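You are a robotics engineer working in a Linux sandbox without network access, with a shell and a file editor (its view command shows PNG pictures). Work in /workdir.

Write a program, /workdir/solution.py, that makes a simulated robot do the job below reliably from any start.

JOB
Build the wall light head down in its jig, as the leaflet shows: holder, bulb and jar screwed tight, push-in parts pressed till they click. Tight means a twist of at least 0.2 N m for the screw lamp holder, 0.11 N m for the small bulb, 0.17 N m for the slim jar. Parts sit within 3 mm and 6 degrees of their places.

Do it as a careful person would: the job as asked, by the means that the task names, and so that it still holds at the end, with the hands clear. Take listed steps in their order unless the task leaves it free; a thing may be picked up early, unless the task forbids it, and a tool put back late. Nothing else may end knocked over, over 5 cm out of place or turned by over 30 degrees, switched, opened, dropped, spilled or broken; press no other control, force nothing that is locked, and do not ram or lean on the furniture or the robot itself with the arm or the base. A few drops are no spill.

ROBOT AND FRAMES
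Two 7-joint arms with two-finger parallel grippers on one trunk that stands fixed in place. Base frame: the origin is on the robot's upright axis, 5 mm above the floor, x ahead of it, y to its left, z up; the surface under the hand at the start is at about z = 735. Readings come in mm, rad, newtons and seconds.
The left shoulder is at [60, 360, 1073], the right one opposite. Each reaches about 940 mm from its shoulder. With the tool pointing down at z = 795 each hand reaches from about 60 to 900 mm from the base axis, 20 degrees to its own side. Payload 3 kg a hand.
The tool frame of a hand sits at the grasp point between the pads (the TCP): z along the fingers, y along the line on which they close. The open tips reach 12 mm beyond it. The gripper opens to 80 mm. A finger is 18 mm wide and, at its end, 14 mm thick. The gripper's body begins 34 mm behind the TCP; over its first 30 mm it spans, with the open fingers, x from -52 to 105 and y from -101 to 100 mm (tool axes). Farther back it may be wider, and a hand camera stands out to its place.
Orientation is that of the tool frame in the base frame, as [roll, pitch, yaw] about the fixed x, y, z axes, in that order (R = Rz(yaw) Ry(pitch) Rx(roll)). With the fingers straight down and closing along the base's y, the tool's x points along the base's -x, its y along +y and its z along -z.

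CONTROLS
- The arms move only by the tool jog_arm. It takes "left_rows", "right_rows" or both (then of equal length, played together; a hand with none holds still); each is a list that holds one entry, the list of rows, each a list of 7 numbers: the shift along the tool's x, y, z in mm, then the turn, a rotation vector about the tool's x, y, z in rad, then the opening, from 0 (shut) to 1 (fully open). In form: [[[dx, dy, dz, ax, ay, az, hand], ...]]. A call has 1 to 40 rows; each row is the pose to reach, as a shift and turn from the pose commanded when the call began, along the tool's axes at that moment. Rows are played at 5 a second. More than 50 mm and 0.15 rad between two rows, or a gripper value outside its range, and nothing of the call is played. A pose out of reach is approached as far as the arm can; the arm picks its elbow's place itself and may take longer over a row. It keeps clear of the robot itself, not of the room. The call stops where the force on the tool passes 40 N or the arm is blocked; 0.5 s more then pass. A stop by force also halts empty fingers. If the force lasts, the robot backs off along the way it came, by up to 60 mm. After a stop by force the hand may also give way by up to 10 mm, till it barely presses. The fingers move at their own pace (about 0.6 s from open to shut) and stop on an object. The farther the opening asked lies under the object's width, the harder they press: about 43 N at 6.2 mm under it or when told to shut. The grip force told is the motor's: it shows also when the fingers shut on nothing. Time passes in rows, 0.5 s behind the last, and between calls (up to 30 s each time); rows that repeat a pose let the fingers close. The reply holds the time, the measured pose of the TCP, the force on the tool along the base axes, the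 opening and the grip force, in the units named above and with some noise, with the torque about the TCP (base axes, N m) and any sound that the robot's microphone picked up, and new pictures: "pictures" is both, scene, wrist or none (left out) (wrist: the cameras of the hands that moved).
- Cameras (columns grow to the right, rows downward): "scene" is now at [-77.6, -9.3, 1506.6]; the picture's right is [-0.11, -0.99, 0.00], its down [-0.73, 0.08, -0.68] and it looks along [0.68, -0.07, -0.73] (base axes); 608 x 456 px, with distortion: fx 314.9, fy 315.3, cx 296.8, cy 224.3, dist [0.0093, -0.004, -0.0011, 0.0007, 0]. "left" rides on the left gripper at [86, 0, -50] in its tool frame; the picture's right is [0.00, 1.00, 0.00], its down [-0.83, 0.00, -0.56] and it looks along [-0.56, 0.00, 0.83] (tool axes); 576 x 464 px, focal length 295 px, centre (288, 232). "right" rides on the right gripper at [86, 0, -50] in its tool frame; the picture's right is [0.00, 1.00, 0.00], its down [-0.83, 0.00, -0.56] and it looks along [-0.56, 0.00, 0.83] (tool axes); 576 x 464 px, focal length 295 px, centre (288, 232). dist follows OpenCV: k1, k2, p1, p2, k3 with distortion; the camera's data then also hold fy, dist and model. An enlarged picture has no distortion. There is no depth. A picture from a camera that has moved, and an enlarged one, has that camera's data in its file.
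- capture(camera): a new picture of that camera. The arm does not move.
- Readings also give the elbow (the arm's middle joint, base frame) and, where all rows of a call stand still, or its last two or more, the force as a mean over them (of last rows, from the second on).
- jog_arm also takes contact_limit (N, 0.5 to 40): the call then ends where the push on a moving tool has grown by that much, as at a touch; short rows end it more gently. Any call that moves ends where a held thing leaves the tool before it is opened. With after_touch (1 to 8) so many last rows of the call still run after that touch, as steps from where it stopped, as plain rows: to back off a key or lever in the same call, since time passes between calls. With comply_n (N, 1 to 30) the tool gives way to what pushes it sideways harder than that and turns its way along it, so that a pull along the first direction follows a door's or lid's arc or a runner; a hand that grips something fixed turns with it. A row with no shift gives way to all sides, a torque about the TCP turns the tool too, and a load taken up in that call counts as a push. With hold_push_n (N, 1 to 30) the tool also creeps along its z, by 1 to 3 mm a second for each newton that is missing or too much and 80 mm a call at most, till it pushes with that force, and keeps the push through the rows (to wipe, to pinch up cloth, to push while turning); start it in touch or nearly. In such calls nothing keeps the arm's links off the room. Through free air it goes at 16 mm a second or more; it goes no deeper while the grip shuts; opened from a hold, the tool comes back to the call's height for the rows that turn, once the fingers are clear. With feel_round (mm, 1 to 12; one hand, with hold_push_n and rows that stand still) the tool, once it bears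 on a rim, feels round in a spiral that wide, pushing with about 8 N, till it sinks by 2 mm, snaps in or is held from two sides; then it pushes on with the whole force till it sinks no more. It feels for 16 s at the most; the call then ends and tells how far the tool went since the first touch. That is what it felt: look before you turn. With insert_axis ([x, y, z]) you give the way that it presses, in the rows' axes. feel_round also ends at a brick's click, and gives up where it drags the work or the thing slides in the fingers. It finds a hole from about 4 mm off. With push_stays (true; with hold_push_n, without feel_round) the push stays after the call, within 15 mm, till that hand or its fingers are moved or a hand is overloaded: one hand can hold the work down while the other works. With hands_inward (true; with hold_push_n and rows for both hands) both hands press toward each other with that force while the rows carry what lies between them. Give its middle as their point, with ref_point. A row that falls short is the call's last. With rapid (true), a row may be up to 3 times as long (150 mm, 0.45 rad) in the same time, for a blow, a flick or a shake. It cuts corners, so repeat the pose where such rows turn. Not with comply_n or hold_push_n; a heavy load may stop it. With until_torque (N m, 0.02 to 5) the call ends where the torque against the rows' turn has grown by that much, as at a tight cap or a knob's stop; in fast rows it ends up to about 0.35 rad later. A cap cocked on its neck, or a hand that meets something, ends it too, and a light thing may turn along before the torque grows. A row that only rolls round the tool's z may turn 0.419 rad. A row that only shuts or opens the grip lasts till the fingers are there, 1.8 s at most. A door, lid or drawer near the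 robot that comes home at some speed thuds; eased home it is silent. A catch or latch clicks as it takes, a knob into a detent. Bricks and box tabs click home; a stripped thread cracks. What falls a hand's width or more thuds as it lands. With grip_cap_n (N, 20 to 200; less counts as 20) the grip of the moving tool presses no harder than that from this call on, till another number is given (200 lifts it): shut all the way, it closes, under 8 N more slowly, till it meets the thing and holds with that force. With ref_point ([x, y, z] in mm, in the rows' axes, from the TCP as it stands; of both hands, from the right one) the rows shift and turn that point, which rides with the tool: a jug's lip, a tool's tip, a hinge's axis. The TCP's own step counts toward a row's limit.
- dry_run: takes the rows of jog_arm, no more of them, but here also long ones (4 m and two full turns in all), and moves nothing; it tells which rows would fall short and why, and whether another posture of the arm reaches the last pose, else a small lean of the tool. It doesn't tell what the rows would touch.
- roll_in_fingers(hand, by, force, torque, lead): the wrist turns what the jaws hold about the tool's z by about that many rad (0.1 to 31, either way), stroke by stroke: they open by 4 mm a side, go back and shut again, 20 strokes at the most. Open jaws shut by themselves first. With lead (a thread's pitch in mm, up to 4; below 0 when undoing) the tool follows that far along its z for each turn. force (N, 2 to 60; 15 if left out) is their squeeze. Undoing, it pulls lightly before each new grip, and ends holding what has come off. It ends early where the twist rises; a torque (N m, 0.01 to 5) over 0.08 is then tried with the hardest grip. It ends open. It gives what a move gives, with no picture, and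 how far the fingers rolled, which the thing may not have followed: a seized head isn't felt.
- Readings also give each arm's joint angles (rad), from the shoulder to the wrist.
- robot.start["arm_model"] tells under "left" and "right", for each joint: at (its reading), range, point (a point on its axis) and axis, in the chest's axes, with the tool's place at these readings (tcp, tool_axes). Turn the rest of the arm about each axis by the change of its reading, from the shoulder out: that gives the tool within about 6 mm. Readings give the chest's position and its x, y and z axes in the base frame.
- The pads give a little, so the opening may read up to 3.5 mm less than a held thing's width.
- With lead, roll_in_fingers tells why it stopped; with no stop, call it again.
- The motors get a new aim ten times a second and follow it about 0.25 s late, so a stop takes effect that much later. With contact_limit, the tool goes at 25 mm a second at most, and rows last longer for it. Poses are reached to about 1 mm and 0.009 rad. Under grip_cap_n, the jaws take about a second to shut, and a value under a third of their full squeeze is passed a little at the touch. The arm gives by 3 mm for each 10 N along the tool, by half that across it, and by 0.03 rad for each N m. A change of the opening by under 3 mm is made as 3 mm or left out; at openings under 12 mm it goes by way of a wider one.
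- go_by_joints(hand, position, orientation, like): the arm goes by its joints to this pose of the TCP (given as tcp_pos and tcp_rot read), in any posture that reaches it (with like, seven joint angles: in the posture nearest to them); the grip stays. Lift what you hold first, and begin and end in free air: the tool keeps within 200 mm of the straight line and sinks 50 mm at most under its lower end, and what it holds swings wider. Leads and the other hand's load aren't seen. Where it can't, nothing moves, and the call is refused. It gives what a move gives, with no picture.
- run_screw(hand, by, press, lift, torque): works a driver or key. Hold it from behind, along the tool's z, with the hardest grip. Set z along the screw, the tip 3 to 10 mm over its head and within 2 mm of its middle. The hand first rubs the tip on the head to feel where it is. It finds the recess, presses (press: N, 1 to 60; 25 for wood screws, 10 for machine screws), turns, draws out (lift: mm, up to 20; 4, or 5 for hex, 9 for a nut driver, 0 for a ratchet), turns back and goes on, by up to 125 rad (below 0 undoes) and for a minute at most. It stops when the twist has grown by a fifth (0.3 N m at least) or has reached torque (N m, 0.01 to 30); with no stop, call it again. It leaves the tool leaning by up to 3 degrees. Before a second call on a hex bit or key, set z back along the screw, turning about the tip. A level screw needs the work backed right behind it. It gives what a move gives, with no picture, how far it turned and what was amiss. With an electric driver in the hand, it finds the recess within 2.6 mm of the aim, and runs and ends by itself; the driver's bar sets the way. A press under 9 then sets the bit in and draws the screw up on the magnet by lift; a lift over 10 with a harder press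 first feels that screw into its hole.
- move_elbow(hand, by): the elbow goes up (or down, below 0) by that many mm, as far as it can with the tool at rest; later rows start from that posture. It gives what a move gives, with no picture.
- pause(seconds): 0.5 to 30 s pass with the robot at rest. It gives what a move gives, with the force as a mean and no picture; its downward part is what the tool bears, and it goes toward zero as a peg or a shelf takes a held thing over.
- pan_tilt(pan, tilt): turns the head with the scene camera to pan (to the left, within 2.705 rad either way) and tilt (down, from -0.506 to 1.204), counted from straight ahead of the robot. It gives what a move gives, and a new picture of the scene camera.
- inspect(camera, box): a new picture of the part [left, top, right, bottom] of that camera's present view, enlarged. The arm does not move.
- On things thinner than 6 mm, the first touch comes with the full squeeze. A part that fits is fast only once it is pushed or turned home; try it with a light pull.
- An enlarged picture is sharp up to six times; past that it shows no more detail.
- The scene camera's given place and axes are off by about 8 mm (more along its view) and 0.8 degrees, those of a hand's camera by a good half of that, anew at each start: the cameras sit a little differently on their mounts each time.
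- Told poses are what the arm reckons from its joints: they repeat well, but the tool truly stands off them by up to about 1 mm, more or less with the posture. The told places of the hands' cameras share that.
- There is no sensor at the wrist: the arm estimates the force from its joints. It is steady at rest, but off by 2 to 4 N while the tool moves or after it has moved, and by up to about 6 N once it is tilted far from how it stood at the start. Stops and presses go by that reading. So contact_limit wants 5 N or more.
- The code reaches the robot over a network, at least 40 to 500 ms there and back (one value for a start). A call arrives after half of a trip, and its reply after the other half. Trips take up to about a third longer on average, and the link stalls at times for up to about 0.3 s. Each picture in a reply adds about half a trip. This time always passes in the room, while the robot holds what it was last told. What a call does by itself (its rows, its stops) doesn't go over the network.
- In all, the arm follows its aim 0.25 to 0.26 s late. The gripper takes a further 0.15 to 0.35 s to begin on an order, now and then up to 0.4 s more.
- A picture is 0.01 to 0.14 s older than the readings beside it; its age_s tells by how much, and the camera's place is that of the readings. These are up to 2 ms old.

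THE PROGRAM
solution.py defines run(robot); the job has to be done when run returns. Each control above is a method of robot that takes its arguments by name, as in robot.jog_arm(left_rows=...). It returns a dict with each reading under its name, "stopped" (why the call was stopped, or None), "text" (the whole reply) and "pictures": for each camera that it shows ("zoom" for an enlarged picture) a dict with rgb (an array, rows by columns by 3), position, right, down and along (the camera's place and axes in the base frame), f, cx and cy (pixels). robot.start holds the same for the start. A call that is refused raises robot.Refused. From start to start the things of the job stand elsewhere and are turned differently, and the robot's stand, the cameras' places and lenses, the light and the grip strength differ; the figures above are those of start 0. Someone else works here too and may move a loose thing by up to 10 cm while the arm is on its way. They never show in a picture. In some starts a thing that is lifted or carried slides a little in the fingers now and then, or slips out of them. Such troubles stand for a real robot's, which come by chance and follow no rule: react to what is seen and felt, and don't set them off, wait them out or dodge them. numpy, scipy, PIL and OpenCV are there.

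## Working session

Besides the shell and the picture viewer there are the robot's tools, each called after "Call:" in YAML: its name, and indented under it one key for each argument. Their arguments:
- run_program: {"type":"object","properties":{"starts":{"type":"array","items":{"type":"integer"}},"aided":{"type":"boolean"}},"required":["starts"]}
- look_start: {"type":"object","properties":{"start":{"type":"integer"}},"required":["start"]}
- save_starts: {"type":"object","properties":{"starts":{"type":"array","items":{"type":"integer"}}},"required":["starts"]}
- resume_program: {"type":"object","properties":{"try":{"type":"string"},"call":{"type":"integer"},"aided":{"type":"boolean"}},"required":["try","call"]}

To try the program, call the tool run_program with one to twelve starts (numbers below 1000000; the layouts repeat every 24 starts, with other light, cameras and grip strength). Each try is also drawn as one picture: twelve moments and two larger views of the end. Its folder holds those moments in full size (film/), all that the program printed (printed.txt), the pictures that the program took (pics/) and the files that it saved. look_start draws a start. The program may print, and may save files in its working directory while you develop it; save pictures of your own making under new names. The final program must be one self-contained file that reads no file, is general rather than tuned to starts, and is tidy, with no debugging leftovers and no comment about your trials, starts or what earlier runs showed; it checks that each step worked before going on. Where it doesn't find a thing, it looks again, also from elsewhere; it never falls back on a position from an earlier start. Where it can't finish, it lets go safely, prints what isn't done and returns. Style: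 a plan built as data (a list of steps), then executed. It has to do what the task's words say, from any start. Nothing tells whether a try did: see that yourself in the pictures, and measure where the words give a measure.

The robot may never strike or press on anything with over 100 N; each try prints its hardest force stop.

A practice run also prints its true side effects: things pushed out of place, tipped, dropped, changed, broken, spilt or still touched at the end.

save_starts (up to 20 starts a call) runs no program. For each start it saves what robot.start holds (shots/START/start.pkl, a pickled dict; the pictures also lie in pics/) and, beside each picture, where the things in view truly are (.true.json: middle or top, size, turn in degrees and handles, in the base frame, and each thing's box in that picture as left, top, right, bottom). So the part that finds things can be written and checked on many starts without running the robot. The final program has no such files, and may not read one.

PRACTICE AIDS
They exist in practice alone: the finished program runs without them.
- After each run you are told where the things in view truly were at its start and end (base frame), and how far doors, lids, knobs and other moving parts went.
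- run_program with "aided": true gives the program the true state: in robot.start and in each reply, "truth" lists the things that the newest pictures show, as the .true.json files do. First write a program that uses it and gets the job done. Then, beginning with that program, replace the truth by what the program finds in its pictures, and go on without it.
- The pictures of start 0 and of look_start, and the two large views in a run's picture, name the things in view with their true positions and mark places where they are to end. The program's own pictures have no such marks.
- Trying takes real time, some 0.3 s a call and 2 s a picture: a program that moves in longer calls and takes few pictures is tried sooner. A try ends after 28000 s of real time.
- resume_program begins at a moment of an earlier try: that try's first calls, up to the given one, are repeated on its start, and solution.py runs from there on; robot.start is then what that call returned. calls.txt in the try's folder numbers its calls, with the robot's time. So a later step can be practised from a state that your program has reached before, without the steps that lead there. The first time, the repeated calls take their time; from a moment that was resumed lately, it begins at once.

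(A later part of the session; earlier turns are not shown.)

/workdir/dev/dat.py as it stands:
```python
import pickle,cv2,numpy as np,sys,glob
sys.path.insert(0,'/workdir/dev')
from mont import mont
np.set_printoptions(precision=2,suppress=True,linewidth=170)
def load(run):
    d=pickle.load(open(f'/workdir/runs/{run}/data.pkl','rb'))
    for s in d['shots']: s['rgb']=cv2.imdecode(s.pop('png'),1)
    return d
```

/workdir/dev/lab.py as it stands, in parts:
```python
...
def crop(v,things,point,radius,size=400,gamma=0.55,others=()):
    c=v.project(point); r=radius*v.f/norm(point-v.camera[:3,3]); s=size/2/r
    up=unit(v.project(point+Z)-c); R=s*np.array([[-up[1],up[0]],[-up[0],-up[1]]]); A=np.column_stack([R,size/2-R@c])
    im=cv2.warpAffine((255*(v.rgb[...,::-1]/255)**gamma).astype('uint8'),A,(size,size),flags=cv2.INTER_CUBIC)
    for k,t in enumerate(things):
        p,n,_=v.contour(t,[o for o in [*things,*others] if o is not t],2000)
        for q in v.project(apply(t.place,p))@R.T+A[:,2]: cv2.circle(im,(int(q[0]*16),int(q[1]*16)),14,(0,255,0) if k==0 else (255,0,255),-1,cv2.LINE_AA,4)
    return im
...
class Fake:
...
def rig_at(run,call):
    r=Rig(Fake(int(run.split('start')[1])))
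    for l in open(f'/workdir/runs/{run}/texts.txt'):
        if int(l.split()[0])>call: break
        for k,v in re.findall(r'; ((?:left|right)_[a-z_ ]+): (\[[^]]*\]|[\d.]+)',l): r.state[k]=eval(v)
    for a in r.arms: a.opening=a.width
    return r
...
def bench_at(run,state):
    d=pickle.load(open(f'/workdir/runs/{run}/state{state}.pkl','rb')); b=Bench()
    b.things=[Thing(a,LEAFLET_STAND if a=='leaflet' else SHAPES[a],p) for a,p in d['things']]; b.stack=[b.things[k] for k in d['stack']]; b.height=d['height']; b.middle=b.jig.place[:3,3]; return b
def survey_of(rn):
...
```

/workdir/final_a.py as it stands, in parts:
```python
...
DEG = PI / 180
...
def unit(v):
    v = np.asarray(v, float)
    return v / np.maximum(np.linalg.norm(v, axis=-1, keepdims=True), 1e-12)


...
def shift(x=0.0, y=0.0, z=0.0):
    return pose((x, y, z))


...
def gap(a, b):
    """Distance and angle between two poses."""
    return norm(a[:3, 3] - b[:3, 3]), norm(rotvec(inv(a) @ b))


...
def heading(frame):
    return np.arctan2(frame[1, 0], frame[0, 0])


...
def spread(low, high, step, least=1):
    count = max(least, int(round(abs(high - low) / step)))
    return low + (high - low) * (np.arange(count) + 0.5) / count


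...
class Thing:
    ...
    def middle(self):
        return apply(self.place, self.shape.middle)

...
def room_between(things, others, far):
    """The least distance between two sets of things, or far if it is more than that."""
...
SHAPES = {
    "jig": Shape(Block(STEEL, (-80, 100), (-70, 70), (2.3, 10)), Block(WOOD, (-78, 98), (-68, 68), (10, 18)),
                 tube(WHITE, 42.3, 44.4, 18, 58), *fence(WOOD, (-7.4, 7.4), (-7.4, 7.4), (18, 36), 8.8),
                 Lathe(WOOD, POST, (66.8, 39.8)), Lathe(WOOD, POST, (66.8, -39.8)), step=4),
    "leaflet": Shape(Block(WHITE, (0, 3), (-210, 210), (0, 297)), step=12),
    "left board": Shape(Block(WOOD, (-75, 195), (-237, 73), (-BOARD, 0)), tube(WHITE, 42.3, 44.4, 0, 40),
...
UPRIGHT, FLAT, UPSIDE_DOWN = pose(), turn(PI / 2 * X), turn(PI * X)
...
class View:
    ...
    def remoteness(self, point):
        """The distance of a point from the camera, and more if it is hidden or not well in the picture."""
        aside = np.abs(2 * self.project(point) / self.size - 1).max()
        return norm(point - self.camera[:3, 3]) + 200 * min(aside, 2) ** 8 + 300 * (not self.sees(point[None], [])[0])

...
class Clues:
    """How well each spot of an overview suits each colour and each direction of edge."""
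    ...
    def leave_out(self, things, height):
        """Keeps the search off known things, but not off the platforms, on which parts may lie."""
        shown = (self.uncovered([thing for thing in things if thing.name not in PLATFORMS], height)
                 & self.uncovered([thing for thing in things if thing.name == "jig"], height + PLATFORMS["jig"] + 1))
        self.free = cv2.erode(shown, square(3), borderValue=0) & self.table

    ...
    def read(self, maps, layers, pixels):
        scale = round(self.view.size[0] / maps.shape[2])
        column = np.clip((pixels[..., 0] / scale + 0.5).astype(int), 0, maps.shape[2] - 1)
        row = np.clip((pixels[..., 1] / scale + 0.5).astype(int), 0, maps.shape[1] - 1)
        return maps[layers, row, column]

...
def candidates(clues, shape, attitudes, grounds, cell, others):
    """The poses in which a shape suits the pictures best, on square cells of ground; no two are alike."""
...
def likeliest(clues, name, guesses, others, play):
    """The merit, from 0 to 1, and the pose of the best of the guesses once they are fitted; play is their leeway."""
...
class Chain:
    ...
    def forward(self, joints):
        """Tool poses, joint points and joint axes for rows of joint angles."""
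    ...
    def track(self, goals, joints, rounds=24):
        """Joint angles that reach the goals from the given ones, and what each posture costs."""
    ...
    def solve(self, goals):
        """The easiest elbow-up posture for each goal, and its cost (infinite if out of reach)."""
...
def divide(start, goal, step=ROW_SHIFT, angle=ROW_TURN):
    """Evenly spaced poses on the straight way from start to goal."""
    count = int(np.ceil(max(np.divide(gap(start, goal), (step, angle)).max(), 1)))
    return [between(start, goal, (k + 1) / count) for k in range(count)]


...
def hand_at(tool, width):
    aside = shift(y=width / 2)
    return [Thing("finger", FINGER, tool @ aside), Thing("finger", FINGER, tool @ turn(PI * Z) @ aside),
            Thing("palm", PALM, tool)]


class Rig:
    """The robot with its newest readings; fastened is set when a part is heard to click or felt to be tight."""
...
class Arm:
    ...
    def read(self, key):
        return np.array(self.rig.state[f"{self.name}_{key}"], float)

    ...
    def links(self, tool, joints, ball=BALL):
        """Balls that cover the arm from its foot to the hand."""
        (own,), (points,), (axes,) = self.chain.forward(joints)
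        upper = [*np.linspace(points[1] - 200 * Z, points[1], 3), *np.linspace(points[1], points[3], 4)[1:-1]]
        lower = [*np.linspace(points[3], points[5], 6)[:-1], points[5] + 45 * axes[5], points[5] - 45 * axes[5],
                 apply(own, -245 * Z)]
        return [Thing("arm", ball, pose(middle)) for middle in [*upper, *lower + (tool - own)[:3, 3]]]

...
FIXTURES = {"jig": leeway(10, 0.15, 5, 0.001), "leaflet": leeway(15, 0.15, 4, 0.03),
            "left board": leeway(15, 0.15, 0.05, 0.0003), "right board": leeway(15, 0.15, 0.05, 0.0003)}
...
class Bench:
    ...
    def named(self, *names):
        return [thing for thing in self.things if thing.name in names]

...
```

```bash
cd /workdir && ./lg 035_start129 15 | cut -c1-200 | head -70; ./lg 035_start127 16 | cut -c1-200 | tail -40
```

```text
1193 ===== step 15 jar t=2269 cpu=460
1204 m184 jar 3 share 0.48 moved [-5.9 3.1 -0.7] 1.4deg
1204 pick -> (3.66 right <657.1 -444.6 778.6|8.9 0.4 92.6> (G(w52 t-90 z48) 66.00 <0.0 0.0 0.0|0.0 0.0 0.0>))
1209 m185 jar 1 share 0.66 moved [-1.2 -0.6 0.3] 0.3deg
1212 grip right 0 -> 50.00 28.70
1213 hand_over -> (1.23 right <605.3 -240.0 851.8|44.8 -0.0 -90.2> G(w52 t-0 z85))
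1213 pass_on (1.23 right <605.3 -240.0 851.8|44.8 -0.0 -90.2> G(w52 t-0 z85))
1221 m186 jar 2 share 0.58 moved [ 0.6 0.3 -0.9] 0.3deg
1221 m187 jar 2 share 0.58 moved [ 0.6 0.3 -0.9] 0.3deg
1221 m188 jar 2 share 0.58 moved [ 0.6 0.3 -0.9] 0.3deg
1223 # jog_arm left {} STOP stopped in row 14 (left hand): the arm was blocked (hand on something outside); the commanded pose is now the measured one {'the left wrist leant on something, up to 40 N':
1223 TROUBLE take the left hand fell short: stopped in row 14 (left hand): the arm was blocked (hand on something outside); the commanded pose is now the measured one
1223 hand_over -> (1.25 right <485.3 -240.0 851.8|30.0 41.9 -86.9> G(w52 t-0 z85))
1223 pass_on (1.25 right <485.3 -240.0 851.8|30.0 41.9 -86.9> G(w52 t-0 z85))
1226 # jog_arm right {} {'the left wrist leant on something, up to 4 N': ''} F [-1.9 -3.2 -1.5] w 50.00
1231 m189 jar 2 share 0.54 moved [ 0.5 -0.3 0.9] 1.2deg
1231 m190 jar 2 share 0.49 moved [-0.2 -0.4 0.8] 1.0deg
1231 m191 jar 2 share 0.57 moved [ 0.1 -0.3 0.9] 0.7deg
1231 hand_over -> (1.25 right <485.3 -240.0 851.8|29.7 41.8 -86.8> G(w52 t-0 z85))
1231 pass_on (1.25 right <485.3 -240.0 851.8|29.7 41.8 -86.8> G(w52 t-0 z85))
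1237 m192 jar 2 share 0.59 moved [-0. 0.4 0. ] 0.1deg
1237 m193 jar 2 share 0.62 moved [-0.6 0.3 -0. ] 0.2deg
1237 m194 jar 2 share 0.61 moved [-0.6 0.5 0.1] 0.3deg
1240 m195 jar 3 share 0.62 moved [-0.3 0. -0.8] 0.5deg
1243 grip left 0 -> 51.80 28.60
1244 grip right 60 -> 60.10 0.10
1245 insert (0.01 left <575.1 39.8 984.5|-0.6 0.3 107.5> 0.00) jar
1254 m196 jar 4 share 0.59 moved [-0.2 0.2 -0.5] 1.0deg
1254 m197 jar 4 share 0.58 moved [-0.1 -1.5 -1. ] 1.1deg
1254 m198 jar 4 share 0.55 moved [-0. -1.4 -0.7] 1.1deg
1254 m199 jar 4 share 0.54 moved [-0.1 1. -0.2] 1.6deg
1259 m200 jar 4 share 0.63 moved [-0.2 -0.6 -0.5] 0.6deg
1259 m201 jar 4 share 0.62 moved [-0.1 -1.1 -0.6] 0.8deg
1259 m202 jar 4 share 0.53 moved [-0. -0.9 0.3] 0.9deg
1259 m203 jar 4 share 0.60 moved [-0. 0.3 -0.6] 0.9deg
1264 m204 jar 4 share 0.57 moved [-0.1 -0.4 0.8] 0.5deg
1264 m205 jar 4 share 0.59 moved [-0.2 -0.1 0.7] 0.1deg
1264 m206 jar 4 share 0.63 moved [-0.1 1.1 0.9] 1.4deg
1264 lower jar left 0.00
1266 # jog_arm left {'contact_limit': 7} touch F [1.5 0.7 0. ] w 51.80
1266 probed <0.1 0.2 4.3|-0.1 -0.0 -0.0>
1266 screw jar left
1269 # roll_in_fingers left {'hand': 'left', 'by': 30, 'force': 20, 'torque': 0.22950000000000004, 'lead': 3} STOP the twist at the wrist rose to the torque asked for {'fingers rolled': 4.59, 'strokes
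1270 grip left 65.90 -> 65.90 0.00
1279 m207 jar 4 share 0.61 moved [ 0. -0.2 0.8] 0.2deg
1279 verify 0.00 <0.1 0.3 0.5|-0.5 0.1 -0.0>
1279 ===== step 16 collar t=2445 cpu=481
1291 m208 collar 3 share 0.79 moved [ 0.5 1.1 -0. ] 0.3deg
1291 pick -> (6.91 right <562.8 -221.2 775.9|-0.0 -0.0 -117.7> (G(w60 t-0 z24) 74.00 <0.0 0.0 0.0|0.0 0.0 0.0>))
1294 m209 collar 1 share 0.76 moved [-0.4 -0.6 0.6] 0.3deg
1298 grip right 0 -> 59.00 28.60
1299 insert (6.95 right <575.7 38.3 939.2|-0.0 -0.2 -132.5> 21.54) collar
1307 m210 collar 4 share 0.82 moved [ 0.3 -1. 0.1] 0.5deg
1307 m211 collar 4 share 0.81 moved [ 0.4 -0.9 -0. ] 0.5deg
1307 m212 collar 4 share 0.80 moved [ 0.4 -0.9 -0. ] 0.5deg
1312 m213 collar 4 share 0.80 moved [ 0.1 -0.1 -0.1] 0.2deg
1312 m214 collar 4 share 0.78 moved [ 0.2 -0. -0.2] 0.1deg
1312 m215 collar 4 share 0.77 moved [ 0.2 -0.1 -0.1] 0.1deg
1312 lower collar right 21.54
1317 probed <-0.0 -0.5 20.8|0.3 -0.3 -0.0>
1318 grip right 64 -> 64.40 0.10
1327 m216 collar 4 share 0.61 moved [-0.1 -0.1 1.4] 0.3deg
1327 verify 0.00 <-0.1 -0.0 1.9|-0.3 0.2 -0.0>
1327 finishing -> (0.95 left <567.8 30.0 938.6|55.4 -51.0 47.0> G(w65 t76 z22))
1327 press_home (0.95 left <567.8 30.0 938.6|55.4 -51.0 47.0> G(w65 t76 z22)) collar
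1328 grip left 65 -> 64.80 0.10
1335 # jog_arm left {'contact_limit': 7} touch F [ 0.4 -0.4 3.2] w 64.80
1335 press collar left
1336 # jog_arm left {'contact_limit': 15} touch F [ 1. -0.3 2.8] w 64.80
1337 # jog_arm left {'contact_limit': 24} touch {'heard': 'snap'} F [ 0.6 -1.2 2. ] w 64.80
1288 ===== step 16 collar t=1936 cpu=414
1301 m206 collar 3 share 0.79 moved [0.5 0.4 0.2] 0.2deg
1301 pick -> (6.87 right <544.2 -165.8 778.7|0.1 -0.0 -112.1> (G(w60 t-0 z24) 74.00 <0.0 0.0 0.0|0.0 0.0 0.0>))
1306 m207 collar 1 share 0.75 moved [ 0.2 -0.6 0.5] 0.3deg
1309 grip right 0 -> 59.70 35.40
1310 insert (6.75 right <642.9 -2.7 942.2|-0.0 0.3 -17.4> 21.61) collar
1319 m208 collar 4 share 0.70 moved [ 0.1 1.1 -0.4] 0.6deg
1319 m209 collar 4 share 0.75 moved [ 0.4 0.9 -0.1] 0.6deg
1319 m210 collar 4 share 0.77 moved [0.4 0.9 0.2] 0.5deg
1324 m211 collar 4 share 0.71 moved [-0.2 0.2 -1. ] 0.0deg
1324 m212 collar 4 share 0.77 moved [ 0.1 0.1 -0.6] 0.2deg
1324 m213 collar 4 share 0.79 moved [ 0.1 0.1 -0.5] 0.2deg
1324 lower collar right 21.61
1328 probed <0.2 0.2 22.1|-0.0 0.0 0.0>
1329 grip right 64 -> 63.50 0.00
1338 m214 collar 4 share 0.57 moved [-1.5 0.9 2.3] 0.7deg
1338 verify 0.00 <0.1 0.1 1.5|-0.3 0.1 -0.0>
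1338 finishing -> (0.94 left <633.3 -9.9 941.7|51.0 -55.7 41.2> G(w65 t76 z22))
1338 press_home (0.94 left <633.3 -9.9 941.7|51.0 -55.7 41.2> G(w65 t76 z22)) collar
1339 grip left 65 -> 65.00 0.00
1343 # jog_arm left {} {'left hand out of reach, approached as far as the arm can': 'row 7 (row 7: the arm is stretched; short by 9.0 mm and 0.157 rad)'} F [-1.9 -1.8 -0.2] w 65.00
1343 TROUBLE press_home the left hand fell short: None
1351 m215 collar 4 share 0.44 moved [ 0.7 -0.4 2.4] 2.0deg
1351 verify 0.00 <-0.0 -0.1 2.3|1.6 0.9 -0.0>
1351 finishing -> (0.97 right <642.7 -13.7 943.0|73.6 -0.3 88.9> G(w65 t76 z22))
1351 press_home (0.97 right <642.7 -13.7 943.0|73.6 -0.3 88.9> G(w65 t76 z22)) collar
1352 grip right 65 -> 64.60 0.00
1357 # jog_arm right {'contact_limit': 7} touch F [3.2 0. 2.5] w 64.60
1357 press collar right
1358 # jog_arm right {'contact_limit': 15} touch F [ 3.3 -0.7 3.7] w 64.60
1359 # jog_arm right {'contact_limit': 24} touch {'heard': 'snap'} F [ 3.8 -0.7 4.5] w 64.60
1369 m216 collar 4 share 0.59 moved [-0.5 -0.5 0.4] 0.1deg
1369 verify 0.00 <-0.0 0.2 0.3|-0.1 -0.1 -0.0>
```

```bash
cd /workdir && ./tx 035_start129 1222 1223 1226; ./rd 035_start129 left 1219-1227; ./rd 035_start129 right 1221-1223; grep -E "^(1221|1223) " runs/035_start129/texts.txt | grep -oE "(left|right)_(joint angles|elbow): \[[^]]*\]"; cat src/40_kin.py; ls runs/035_start129 | head -30; ls runs/035_start129/pics | wc -l
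```

```text
1223 jog_arm {} t: 2332.9 ; hardest press of base, trunk or arm so far: 39 N ; stops so far: 1 ; stopped in row 14 (left hand): the arm was blocked (hand on something outside); the commanded pose is now the measured one
1226 jog_arm {} t: 2338.8 ; hardest press of base, trunk or arm so far: 39 N ; stops so far: 1
1219 2324.4 [438.9 60.7 957.9] [2.944 0.185 2.997] F [0.5 -0.1 -0.9] w 79.9 
1220 2327.7 [407.0 -193.3 902.0] [-3.138 0.323 2.923] F [0.6 0.4 -0.5] w 79.9 
1223 2332.9 [600.0 -188.6 914.0] [-3.129 0.787 1.58] F [2.1 -0.3 -4.1] w 74.2 
1225 2336.5 [600.3 -188.2 913.9] [-3.129 0.787 1.583] F [2.5 -0.3 -3.7] w 74.2 
1226 2338.8 [600.3 -188.5 913.8] [-3.129 0.787 1.583] F [2.4 0.7 -2.8] w 74.2 
1223 2332.9 [605.5 -239.1 851.9] [3.137 0.782 -1.571] F [-1.8 -2.4 -0.8] w 50.0 
left_joint angles: [-0.127, 1.168, 1.073, 1.63, -0.581, 0.379, -0.724]
left_elbow: [373.1, 327.0, 1160.9]
right_joint angles: [-0.649, 0.565, 0.723, 2.171, 0.716, 0.668, -2.18]
right_elbow: [269.9, -449.9, 1307.2]


# ---------------------------------------------------------------- the arm's joints

class Chain:
    """Forward and inverse kinematics of one arm, for many postures at once."""

    def __init__(self, model, chest):
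        self.home = np.array(model["at"])
        self.low, self.high = np.array(model["range"]).T
        self.points = apply(chest, model["point"])
        self.axes = unit(model["axis"]) @ chest[:3, :3].T
        tool_axes = Rotation.from_matrix(np.array(model["tool_axes"]).T).as_matrix()
        self.tool = chest @ pose(model["tcp"], tool_axes)
        self.skew = np.array([np.cross(np.eye(3), axis) for axis in self.axes])
        self.easy = (self.low + self.high) / 2
        self.easy[[1, 3, 5]] = 0.2, 1.9, 1.1

    def forward(self, joints):
        """Tool poses, joint points and joint axes for rows of joint angles."""
        change = np.atleast_2d(joints) - self.home
        count = len(change)
        sin, cos = np.sin(change)[..., None, None], np.cos(change)[..., None, None]
        turns = np.eye(3) + sin * self.skew + (1 - cos) * (self.skew @ self.skew)
        links = np.diff(np.vstack([self.points, self.tool[:3, 3]]), axis=0)
        frame, place = np.eye(3)[None], np.tile(self.points[0], (count, 1))
        points, axes = np.empty((2, count, 7, 3))
        for k in range(7):
            points[:, k], axes[:, k] = place, frame @ self.axes[k]
            frame = frame @ turns[:, k]
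            place = place + frame @ links[k]
        tools = np.tile(np.eye(4), (count, 1, 1))
        tools[:, :3, :3], tools[:, :3, 3] = frame @ self.tool[:3, :3], place
        return tools, points, axes

    def track(self, goals, joints, rounds=24):
        """Joint angles that reach the goals from the given ones, and what each posture costs."""
        goals = np.asarray(goals).reshape(-1, 4, 4)
        joints = np.array(np.broadcast_to(joints, (len(goals), 7)))
        for k in range(rounds + 1):
            tools, points, axes = self.forward(joints)
            miss = np.hstack([(goals[:, :3, 3] - tools[:, :3, 3]) / 400,
                              rotvec(goals[:, :3, :3] @ tools[:, :3, :3].swapaxes(1, 2))])
            if k == rounds:
                break
            lever = np.cross(axes, tools[:, None, :3, 3] - points) / 400
            jacobian = np.concatenate([lever, axes], axis=2).swapaxes(1, 2)
            wish = np.maximum(self.low + 0.45 - joints, 0) - np.maximum(joints - self.high + 0.45, 0)
            wish[:, 2] -= 0.25 * joints[:, 2]
            wish *= 0.8 * (k < rounds - 3)
            rest = miss[..., None] - jacobian @ wish[..., None]
            gram = jacobian @ jacobian.swapaxes(1, 2) + 0.002 * np.eye(6)
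            step = wish + (jacobian.swapaxes(1, 2) @ np.linalg.solve(gram, rest))[..., 0]
            step /= np.maximum(np.abs(step).max(axis=1, keepdims=True) / 0.5, 1)
            joints = np.clip(joints + step, self.low, self.high)
        room = np.minimum(joints - self.low, self.high - joints)
        cost = (12 * (np.maximum(0.45 - room, 0) ** 2).sum(axis=1)
                + (joints - self.easy) ** 2 @ [0.03, 0.05, 0.5, 0.05, 0.08, 0.05, 0.02]
                + 8 * np.maximum(0.85 - joints[:, 3], 0) ** 2
                + 8 * np.maximum(0.35 - joints[:, 5], 0) ** 2)
        return joints, np.where(np.linalg.norm(miss, axis=1) < 0.003, cost, np.inf)

    def solve(self, goals):
        """The easiest elbow-up posture for each goal, and its cost (infinite if out of reach)."""
        goals = np.asarray(goals).reshape(-1, 4, 4)
        reach = goals[:, :3, 3] - 200 * goals[:, :3, 2] - self.points[0]
        seeds = np.tile(self.easy, (2, len(goals), 1))
        seeds[..., 0] = np.arctan2(reach[:, 1], reach[:, 0]) * np.sign(self.axes[0, 2])
        seeds[..., 6] += [[-1.4], [1.4]]
        joints, cost = self.track(np.concatenate([goals, goals]), seeds.reshape(-1, 7))
        best = cost.reshape(2, -1).argmin(axis=0) * len(goals) + np.arange(len(goals))
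        return joints[best], cost[best]
calls.txt
film
film.png
found.pkl
log.txt
m
ov
pics
printed.txt
solution.py
state0.pkl
state1.pkl
state10.pkl
state11.pkl
state12.pkl
state13.pkl
state14.pkl
state15.pkl
state16.pkl
state17.pkl
state2.pkl
state3.pkl
state4.pkl
state5.pkl
state6.pkl
state7.pkl
state8.pkl
state9.pkl
texts.txt
940
```

```bash
cd /workdir && cat > /tmp/a.py <<'EOF'
exec(open('/workdir/dev/lab.py').read())
np.set_printoptions(precision=2,suppress=True,linewidth=200)
run='035_start129'
r=rig_at(run,1223); b=bench_at(run,15); a=r.left
(post,),c=a.chain.solve(a.pose); print(a.joints,post,c)
for nm,j in (('true',a.joints),('plan',post)):
    print(nm, a.chain.forward(j)[1][0][[3,5,6]])
    for i,l in enumerate(a.links(a.pose,j)+hand_at(a.pose,74)):
        d=[(room_between([l],[t],60),t.name) for t in b.stack]
        if min(d)[0]<60: print('  ',i,l.name,l.middle,min(d))
EOF
python3 /tmp/a.py; ls runs/035_start129/pics | sed -n '/^12[12]/p' | tr '\n' ' '; ls runs/035_start129/film; grep -c "leant" runs/*/log.txt | grep -v ":0"
```

```text
[-0.13  1.17  1.07  1.63 -0.58  0.38 -0.72] [ 0.71  0.71  0.03  1.57  1.14  0.6  -1.73] [0.17]
true [[ 372.79  327.15 1160.32]
 [ 542.65    5.01 1013.19]
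 [ 600.93 -117.18  983.79]]
   9 arm [ 508.29   68.82 1043.44] (np.float64(26.547881536745273), 'bulb')
   10 arm [575.76  25.49 992.63] (np.float64(-50.71803167905165), 'bulb')
   11 arm [ 508.76  -16.72 1035.4 ] (np.float64(30.50198249856683), 'bulb')
   12 arm [ 601.15  -15.12 1087.  ] (np.float64(50.195350469475045), 'bulb')
   15 palm [600.72 -65.78 999.  ] (np.float64(34.60621292612494), 'pipe')
plan [[ 261.65  182.75 1258.52]
 [ 514.59  -52.02 1070.94]
 [ 600.67 -117.78  984.6 ]]
   10 arm [ 507.08  -20.67 1039.55] (np.float64(36.1716166405843), 'bulb')
   12 arm [ 601.49  -15.07 1086.95] (np.float64(50.2088836904289), 'bulb')
   15 palm [600.72 -65.78 999.  ] (np.float64(34.60621292612494), 'pipe')
1213_zoom.json 1213_zoom.png 1221_zoom.json 1221_zoom.png 1225_zoom.json 1225_zoom.png 1228_zoom.json 1228_zoom.png 00_0s.png
01_45s.png
02_117s.png
03_216s.png
04_342s.png
05_525s.png
06_880s.png
07_1084s.png
08_1336s.png
09_1647s.png
10_2258s.png
11_2579s.png
runs/015_start14/log.txt:5
runs/015_start15/log.txt:2
runs/022_start59/log.txt:2
runs/035_start129/log.txt:3
```

```bash
cd /workdir && cat > /tmp/a.py <<'EOF'
exec(open('/workdir/dev/lab.py').read())
np.set_printoptions(precision=2,suppress=True,linewidth=200)
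import sys
for d in sorted(glob.glob('/workdir/runs/'+sys.argv[1]+'_*')):
    run=d.split('/')[-1]
    if not os.path.exists(d+'/texts.txt'): continue
    steps=[(int(a),int(b)) for a,b in re.findall(r'(\d+) +===== step (\d+)',open(d+'/log.txt').read())]
    r=Rig(Fake(int(run.split('start')[1]))); cur=-1; asides=[]; close=[]; nel=0
    for l in open(d+'/texts.txt'):
        n=int(l.split()[0]); before=[a.pose for a in r.arms]; jb=[a.joints for a in r.arms]
        for k,v in re.findall(r'; ((?:left|right)_[a-z_ ]+): (\[[^]]*\]|[\d.]+)',l): r.state[k]=eval(v)
        s=max([b for a,b in steps if a<n],default=-1); nel+='move_elbow' in l
        if s<0 or 'jog_arm' not in l: continue
        if s!=cur: cur=s; b=bench_at(run,s)
        for a,p,j in zip(r.arms,before,jb):
            if gap(a.pose,p)[0]<20: continue
            def aside(j):
                sh,el,wr=a.chain.forward(j)[1][0,1::2]; return (el-sh)@unit(np.cross(Z,wr-sh))
            asides.append(abs(aside(a.joints)))
            room=room_between(a.links(a.pose,a.joints)[:-1],b.things,40)
            if room<15: close.append(f'{n}{a.name[0]} s{s} room{room:.0f} aside{aside(j):.0f}>{aside(a.joints):.0f} rot{gap(a.pose,p)[1]:.1f}')
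    print(run,len(asides),nel,np.percentile(asides,[50,80,95,100]),close)
EOF
python3 /tmp/a.py 035; python3 /tmp/a.py 026
```

```text
035_start120 325 10 [ 14.57  38.35  69.55 106.07] ['628r s9 room-11 aside-38>-98 rot1.3', '643l s9 room11 aside29>106 rot1.1', '646l s9 room-1 aside106>105 rot0.0', '776r s11 room11 aside-24>-68 rot0.4', '897r s13 room-1 aside-67>-84 rot0.2', '986l s14 room7 aside28>83 rot0.8']
035_start126 221 7 [ 13.43  35.14  61.94 116.68] []
035_start127 393 7 [14.38 32.26 54.82 91.22] []
035_start128 306 13 [ 19.01  37.29  73.68 221.84] []
035_start129 370 13 [ 13.29  35.56  69.6  158.86] ['757l s9 room-5 aside14>120 rot0.7', '760l s9 room-12 aside116>110 rot0.0', '885r s11 room13 aside-37>-37 rot0.0', '1036r s13 room-2 aside-26>-25 rot0.0', '1158l s14 room10 aside51>143 rot1.1', '1161l s14 room-4 aside144>143 rot0.0', '1223l s15 room-51 aside53>159 rot1.4']
035_start150 357 9 [ 18.14  38.29  67.3  173.58] ['404r s5 room6 aside-63>-160 rot1.0', '419r s5 room3 aside-161>-170 rot0.0', '1070r s14 room-6 aside-41>-174 rot1.0', '1073r s14 room-21 aside-173>-170 rot0.0']
035_start174 348 8 [ 17.64  40.73  67.37 172.1 ] ['404r s5 room3 aside-66>-161 rot1.0', '418r s5 room0 aside-161>-172 rot0.0', '1050r s14 room-3 aside-32>-167 rot1.0', '1053r s14 room-15 aside-166>-163 rot0.0']
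026_start68 322 8 [ 18.58  35.23  58.   152.92] ['1088l s15 room11 aside36>153 rot1.0', '1091l s15 room1 aside150>147 rot0.0']
026_start78 364 12 [ 17.91  36.2   71.5  191.03] ['396r s5 room10 aside-52>-154 rot0.9', '413r s5 room9 aside-155>-164 rot0.0']
026_start79 355 8 [ 18.27  34.92  63.71 111.91] ['596r s8 room10 aside-46>-66 rot0.8', '696r s9 room11 aside-24>-64 rot1.1', '1063r s14 room-0 aside-95>-95 rot0.0']
026_start80 293 10 [ 25.2   43.86  61.49 178.18] []
026_start83 128 5 [ 16.16  29.65  41.75 122.31] []
026_start87 333 8 [ 16.32  47.83  66.28 183.95] []
026_start89 303 8 [ 20.69  39.78  59.31 141.47] ['696l s9 room12 aside49>107 rot1.1', '701l s9 room-14 aside103>98 rot0.0']
026_start91 317 10 [ 13.02  34.08  64.07 194.56] ['928l s13 room4 aside113>113 rot0.0']
```

```bash
cd /workdir && cat > /tmp/b.py <<'EOF'
exec(open('/workdir/dev/lab.py').read())
np.set_printoptions(precision=2,suppress=True,linewidth=200)
import sys
D=[];E=[]
for d in sorted(glob.glob('/workdir/runs/035_*')):
    run=d.split('/')[-1]
    r=Rig(Fake(int(run.split('start')[1])))
    for l in open(d+'/texts.txt'):
        n=int(l.split()[0]); before=[a.pose for a in r.arms]; jb=[a.joints for a in r.arms]
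        for k,v in re.findall(r'; ((?:left|right)_[a-z_ ]+): (\[[^]]*\]|[\d.]+)',l): r.state[k]=eval(v)
        if n<5: continue
        for a,p,j in zip(r.arms,before,jb):
            def aside(j):
                sh,el,wr=a.chain.forward(j)[1][0,1::2]; return a.side*(el-sh)@unit(np.cross(Z,wr-sh))
            if 'move_elbow' in l and f"'{a.name}'" in l: E.append((aside(j),aside(a.joints),gap(a.pose,p)[0]))
            if 'jog_arm' not in l or gap(a.pose,p)[0]<20 or abs(a.joints-j).max()>2.5: continue
            q=j
            for row in divide(p,a.pose): q=a.chain.track(row,q,3)[0]
            D.append((aside(j),aside(q),aside(a.joints),gap(a.pose,p)[1]))
D=np.array(D); print(len(D),np.percentile(abs(D[:,1]-D[:,2]),[50,80,95,99,100]),np.percentile(abs(D[:,0]-D[:,2]),[50,80,95,99,100]))
print(D[abs(D[:,2])>100].round(0).tolist()); print((abs(D[:,1])>70).sum(),(abs(D[:,2])>70).sum())
print(np.array(E).round(0).tolist())
EOF
python3 /tmp/b.py | sed 's/\.0//g'
```

```text
2472 [  0.55   2.35   7.12  32.29 2607] [  8.67  24.62  50.37  74.66 135.31]
[[29, 115, 106, 1], [106, 105, 105, 0], [45, 118, 117, 3], [29, 136, 101, 1], [21, 127, 109, 1], [108, 107, 107, 0], [162, 156, 156, 0], [18, 167, 129, 1], [129, 128, 128, 0], [14, 127, 120, 1], [116, 110, 110, 0], [30, 102, 103, 1], [51, 149, 143, 1], [144, 143, 143, 0], [53, 170, 159, 1], [63, 168, 160, 1], [161, 170, 170, 0], [41, 192, 174, 1], [173, 170, 170, 0], [66, 169, 161, 1], [161, 171, 172, 0], [32, 188, 167, 1], [166, 164, 163, 0]]
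116 98
[[89, 46, 0], [-80, -43, 1], [77, 56, 0], [98, 56, 1], [105, 24, 0], [77, 60, 0], [87, 39, 1], [97, 62, 1], [95, 58, 1], [97, 47, 0], [117, 35, 0], [91, 91, 0], [86, 22, 0], [96, 8, 1], [98, 59, 1], [72, 54, 0], [70, 15, 0], [74, 18, 0], [70, 36, 1], [84, 37, 1], [77, 55, 0], [72, 48, 0], [-92, -69, 0], [73, 52, 1], [75, 28, 1], [91, 18, 0], [73, 58, 0], [97, 42, 1], [92, 44, 0], [107, 37, 1], [74, 50, 0], [76, 54, 1], [-70, -46, 0], [222, 162, 1], [156, 30, 0], [86, 34, 0], [75, 45, 0], [94, 35, 0], [128, 34, 1], [-79, -51, 0], [-72, -41, 0], [72, 43, 1], [99, 52, 0], [110, 60, 1], [81, 64, 0], [99, 60, 0], [143, 54, 1], [95, 35, 0], [159, 39, 1], [71, 55, 0], [170, 14, 1], [84, 26, 1], [89, 2, 1], [90, 43, 0], [76, 60, 0], [88, 42, 0], [170, 30, 0], [98, 51, 0], [76, 46, 0], [92, 52, 0], [172, 39, 0], [78, 55, 0], [100, 39, 0], [87, 30, 0], [163, 57, 0], [76, 54, 0], [77, 63, 0]]
```

```bash
cd /workdir && grep -E " find " runs/035_start126/log.txt | head -40 | cut -c1-120; for r in runs/035_* runs/026_*; do echo -n "$r: "; grep -E " find (plate|jar|hood|.* board) " $r/log.txt | head -7 | sed -E 's/.*find //; s/ <.*//' | tr '\n' ';'; echo; done; cat > /tmp/c.py <<'EOF'
exec(open('/workdir/dev/lab.py').read())
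V,M,j=survey_of('035_start126'); b=bench_at('035_start126',0)
st=pickle.load(open('/workdir/runs/035_start126/state0.pkl','rb'))
M['left'].place,M['right'].place=st['mounts']
p=b.named('plate')[0]
near=sorted(V,key=lambda v:v.remoteness(p.middle))[:6]
ims=[crop(v,[p],p.middle,230,520,0.8) for v in near]
cv2.imwrite('/tmp/c.jpg',np.vstack([np.hstack(ims[:3]),np.hstack(ims[3:])]))
EOF
python3 /tmp/c.py
```

```text
  12  find jig 0.68 <591.2 -31.3 743.2|-0.0 -0.1 -143.0>
 126  find leaflet 0.43 <785.7 74.8 755.3|2.8 28.7 -5.0>
 126  find hood 0.65 <605.6 355.4 759.6|0.3 -0.0 84.1>
 126  find left board 0.41 <605.7 353.5 758.4|0.0 -0.0 -89.2>
 126  find pipe 0.62 <696.6 -239.3 760.3|-0.3 5.8 -20.3>
 126  find plate 0.26 <535.7 -399.0 750.9|2.6 0.1 -88.7>
 126  find right board 0.00 None
 126  find disc 0.84 <518.6 231.9 759.4|0.2 -0.1 -0.0>
 126  find disc 0.75 <633.0 188.6 759.4|0.2 -0.1 4.1>
 126  find right board 0.00 None
 126  find plate 0.43 <535.5 -402.0 758.5|0.1 0.2 -89.1>
 126  find collar 0.75 <528.1 -225.8 758.5|-0.1 -0.1 2.1>
 126  find cover 0.65 <404.6 -445.5 753.7|7.5 -3.8 -25.7>
 126  find lid 0.54 <458.5 409.7 758.2|1.6 0.4 0.2>
 126  find sleeve 0.52 <409.4 295.5 758.9|-0.2 -0.5 -171.2>
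 126  find bulb 0.58 <461.1 247.5 774.3|-14.6 88.8 -80.7>
 126  find holder 0.60 <373.8 157.6 772.7|74.5 -48.0 147.2>
 126  find spacer 0.66 <461.3 346.6 758.8|0.5 0.3 -2.7>
 126  find connector 0.65 <576.5 -370.7 765.6|32.6 -83.8 121.6>
 126  find connector 0.46 <384.2 -252.3 756.8|-89.1 -11.3 29.8>
 126  find grommet 0.69 <442.1 -299.5 767.3|12.5 88.7 82.0>
 126  find pin 0.54 <572.6 -333.7 765.3|-65.3 -61.8 -136.6>
 126  find jar 0.25 <720.4 -440.8 777.8|-48.2 -73.7 -123.2>
runs/035_start120: hood 0.65;left board 0.51;plate 0.52;right board 0.56;plate 0.68;jar 0.53;
runs/035_start126: hood 0.65;left board 0.41;plate 0.26;right board 0.00 None;right board 0.00 None;plate 0.43;jar 0.25;
runs/035_start127: hood 0.71;left board 0.45;plate 0.48;right board 0.65;plate 0.67;jar 0.62;
runs/035_start128: hood 0.69;left board 0.47;plate 0.51;right board 0.59;plate 0.64;jar 0.54;
runs/035_start129: hood 0.74;left board 0.48;plate 0.53;right board 0.55;plate 0.68;jar 0.64;
runs/035_start150: hood 0.69;left board 0.42;plate 0.48;right board 0.64;plate 0.58;jar 0.56;
runs/035_start174: hood 0.73;left board 0.45;plate 0.42;right board 0.66;plate 0.52;jar 0.36;
runs/026_start68: hood 0.74;left board 0.43;plate 0.56;right board 0.55;plate 0.69;jar 0.60;
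runs/026_start78: hood 0.70;left board 0.42;plate 0.52;right board 0.67;plate 0.66;jar 0.54;
runs/026_start79: hood 0.73;left board 0.44;plate 0.48;right board 0.65;plate 0.62;jar 0.62;
runs/026_start80: hood 0.73;left board 0.47;plate 0.52;right board 0.58;plate 0.65;jar 0.58;
runs/026_start83: hood 0.40;left board 0.25;plate 0.31;right board 0.34;plate 0.31;jar 0.25;hood 0.70;
runs/026_start87: hood 0.75;left board 0.49;plate 0.46;right board 0.51;plate 0.63;jar 0.52;
runs/026_start89: hood 0.76;left board 0.48;plate 0.53;right board 0.58;plate 0.67;jar 0.55;
runs/026_start91: hood 0.70;left board 0.51;plate 0.56;right board 0.58;plate 0.74;jar 0.61;
```

View /tmp/c.jpg

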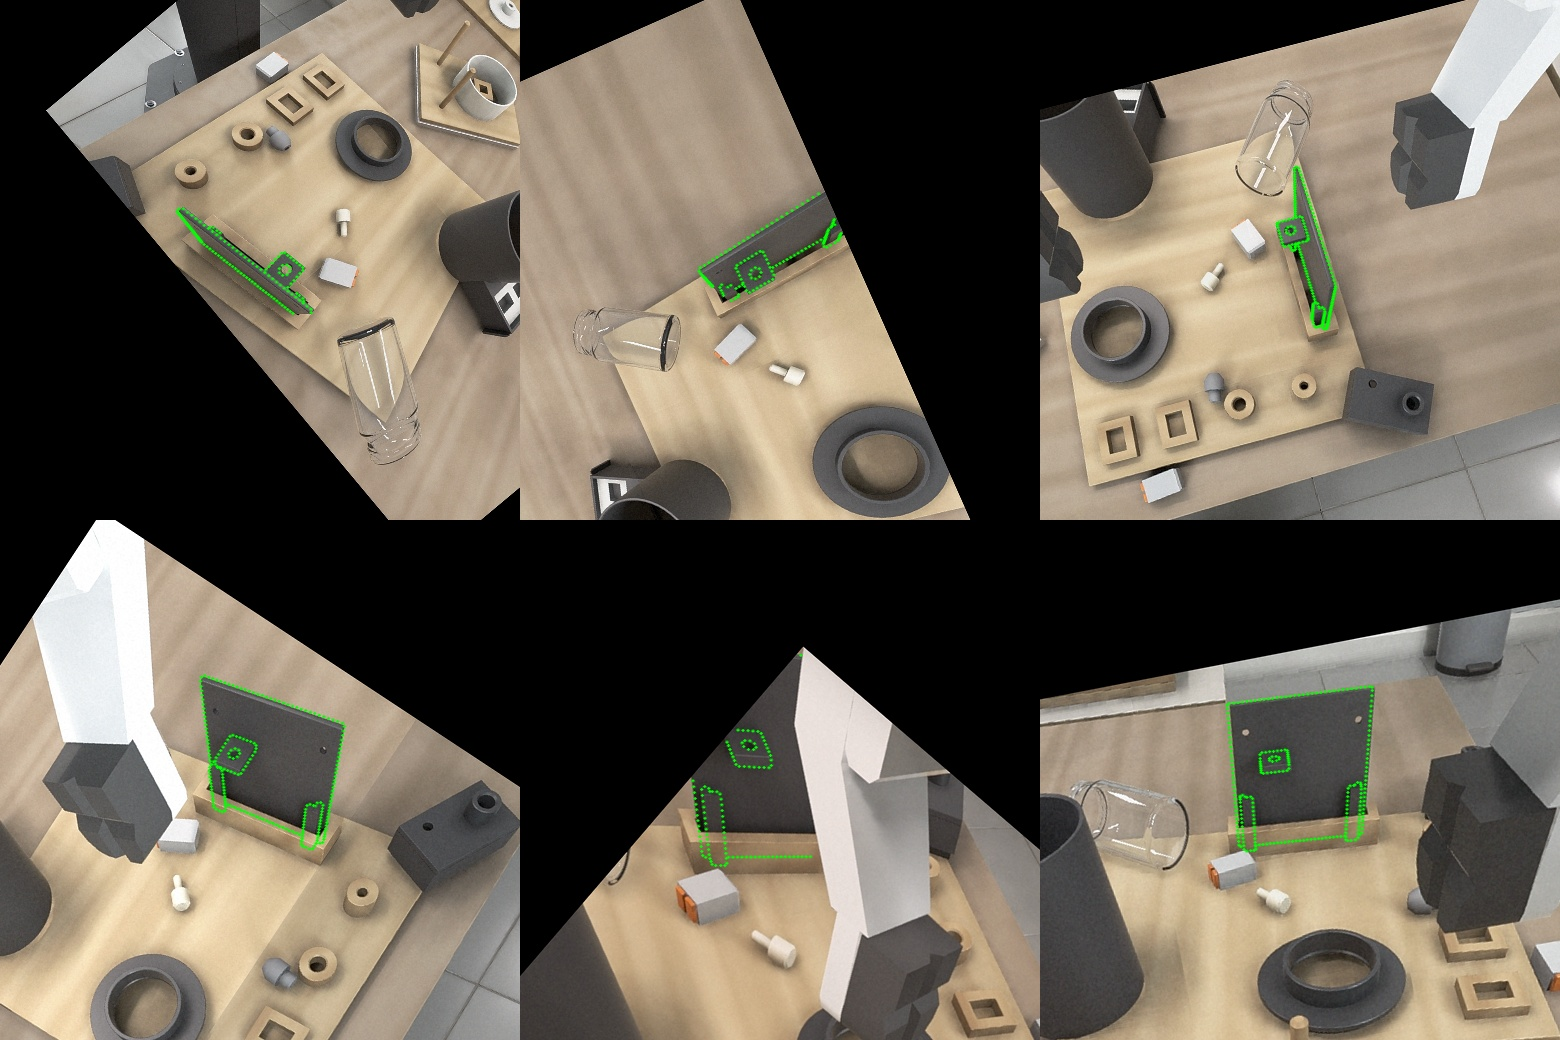

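```bash
cd /workdir && ls -d runs/*/ov | wc -l; ls -d runs/*/ov | tr '\n' ' ' | sed 's#runs/##g; s#/ov##g'; cat > /tmp/d.py <<'EOF'
exec(open('/workdir/dev/lab.py').read())
import sys
for rn in sys.argv[1:]:
    V,M,j=survey_of(rn); b=bench_at(rn,0)
    st=pickle.load(open(f'/workdir/runs/{rn}/state0.pkl','rb'))
    M['left'].place,M['right'].place=st['mounts']
    old={t.name:t for t in b.things}
    b.things=b.named('jig','leaflet','hood','pipe','disc')
    C=[Clues(v) for v in V]
    for name in ('left board','right board'):
        t=time.process_time(); shape=SHAPES[name]
        for c in C: c.leave_out(b.things,b.height)
        G=np.array([shift(x,y,b.height) for x in b.middle[0]-30+spread(-150,150,150) for y in b.middle[1]+spread(-600,600,150)])
        g=candidates(C,shape,[UPRIGHT],G,150,b.things); t1=time.process_time()
        m,p=likeliest(C,name,g,b.things,FIXTURES[name])
        print(rn,name,round(shape.radius),len(G),f'{t1-t:.0f}s {time.process_time()-t1:.0f}s merit {m:.2f}',p[:3,3].round(),round(heading(p)/DEG), [round(gap(x,old[name].place)[0]) for x in [p]+g] if name in old else '',flush=True)
EOF
(python3 /tmp/d.py 035_start126 035_start120 035_start127 > /tmp/d1.txt &) ; python3 /tmp/d.py 035_start128 035_start129 026_start68; sleep 10; cat /tmp/d1.txt
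```

```text
65
020_start48 020_start49 020_start50 020_start51 020_start53 020_start58 020_start62 020_start69 021_start52 021_start56 021_start59 021_start61 021_start64 021_start65 021_start71 021_start74 023_start50 024_start54 024_start55 024_start57 024_start60 024_start63 024_start66 024_start67 024_start70 026_start68 026_start78 026_start79 026_start80 026_start83 026_start87 026_start89 026_start91 027_start100 027_start101 027_start104 027_start107 027_start96 027_start97 027_start98 027_start99 028_start105 028_start106 028_start108 028_start109 028_start110 028_start112 028_start114 028_start117 029_start110 030_start102 030_start103 030_start111 030_start113 030_start115 030_start116 030_start118 030_start134 035_start120 035_start126 035_start127 035_start128 035_start129 035_start150 035_start174 035_start128 left board 207 16 1s 2s merit 0.58 [764. 491. 749.] -87 [0, 8, 597, 738, 195, 614, 355, 403, 593, 401, 596]
035_start128 right board 206 16 1s 2s merit 0.55 [ 655. -264.  749.] -90 [0, 199, 798, 597, 20, 401, 433, 116, 693, 373, 295]
035_start129 left board 207 16 1s 2s merit 0.59 [615. 365. 751.] -84 [1, 10, 600, 719, 238, 644, 315, 603, 165, 318, 596]
035_start129 right board 206 16 1s 2s merit 0.51 [550. 397. 751.] 96 [797, 594, 793, 12, 692, 439, 382, 662, 213, 162, 209]
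026_start68 left board 207 16 1s 2s merit 0.54 [676. 475. 744.] -90 [1, 11, 737, 578, 591, 324, 378, 588, 352, 257, 583]
026_start68 right board 206 16 1s 2s merit 0.50 [ 615. -278.  744.] -86 [1, 198, 599, 7, 795, 448, 386, 688, 677, 447, 244]
035_start126 left board 207 16 1s 2s merit 0.57 [605. 353. 758.] -89 [1, 8, 588, 225, 733, 441, 593, 709, 600, 141, 610]
035_start126 right board 206 16 1s 2s merit 0.56 [ 536. -401.  758.] -89 
035_start120 left board 207 16 1s 2s merit 0.58 [740. 344. 758.] -89 [0, 6, 595, 715, 597, 350, 267, 578, 156, 592, 365]
035_start120 right board 206 16 1s 2s merit 0.52 [677. 381. 758.] 91 [790, 11, 592, 790, 212, 433, 381, 127, 596, 149, 508]
035_start127 left board 207 16 1s 2s merit 0.59 [660. 416. 754.] -90 [1, 11, 733, 589, 455, 591, 407, 725, 740, 235, 584]
035_start127 right board 206 16 1s 2s merit 0.59 [ 543. -343.  754.] -92 [1, 210, 26, 806, 588, 168, 409, 106, 732, 174, 704]
```

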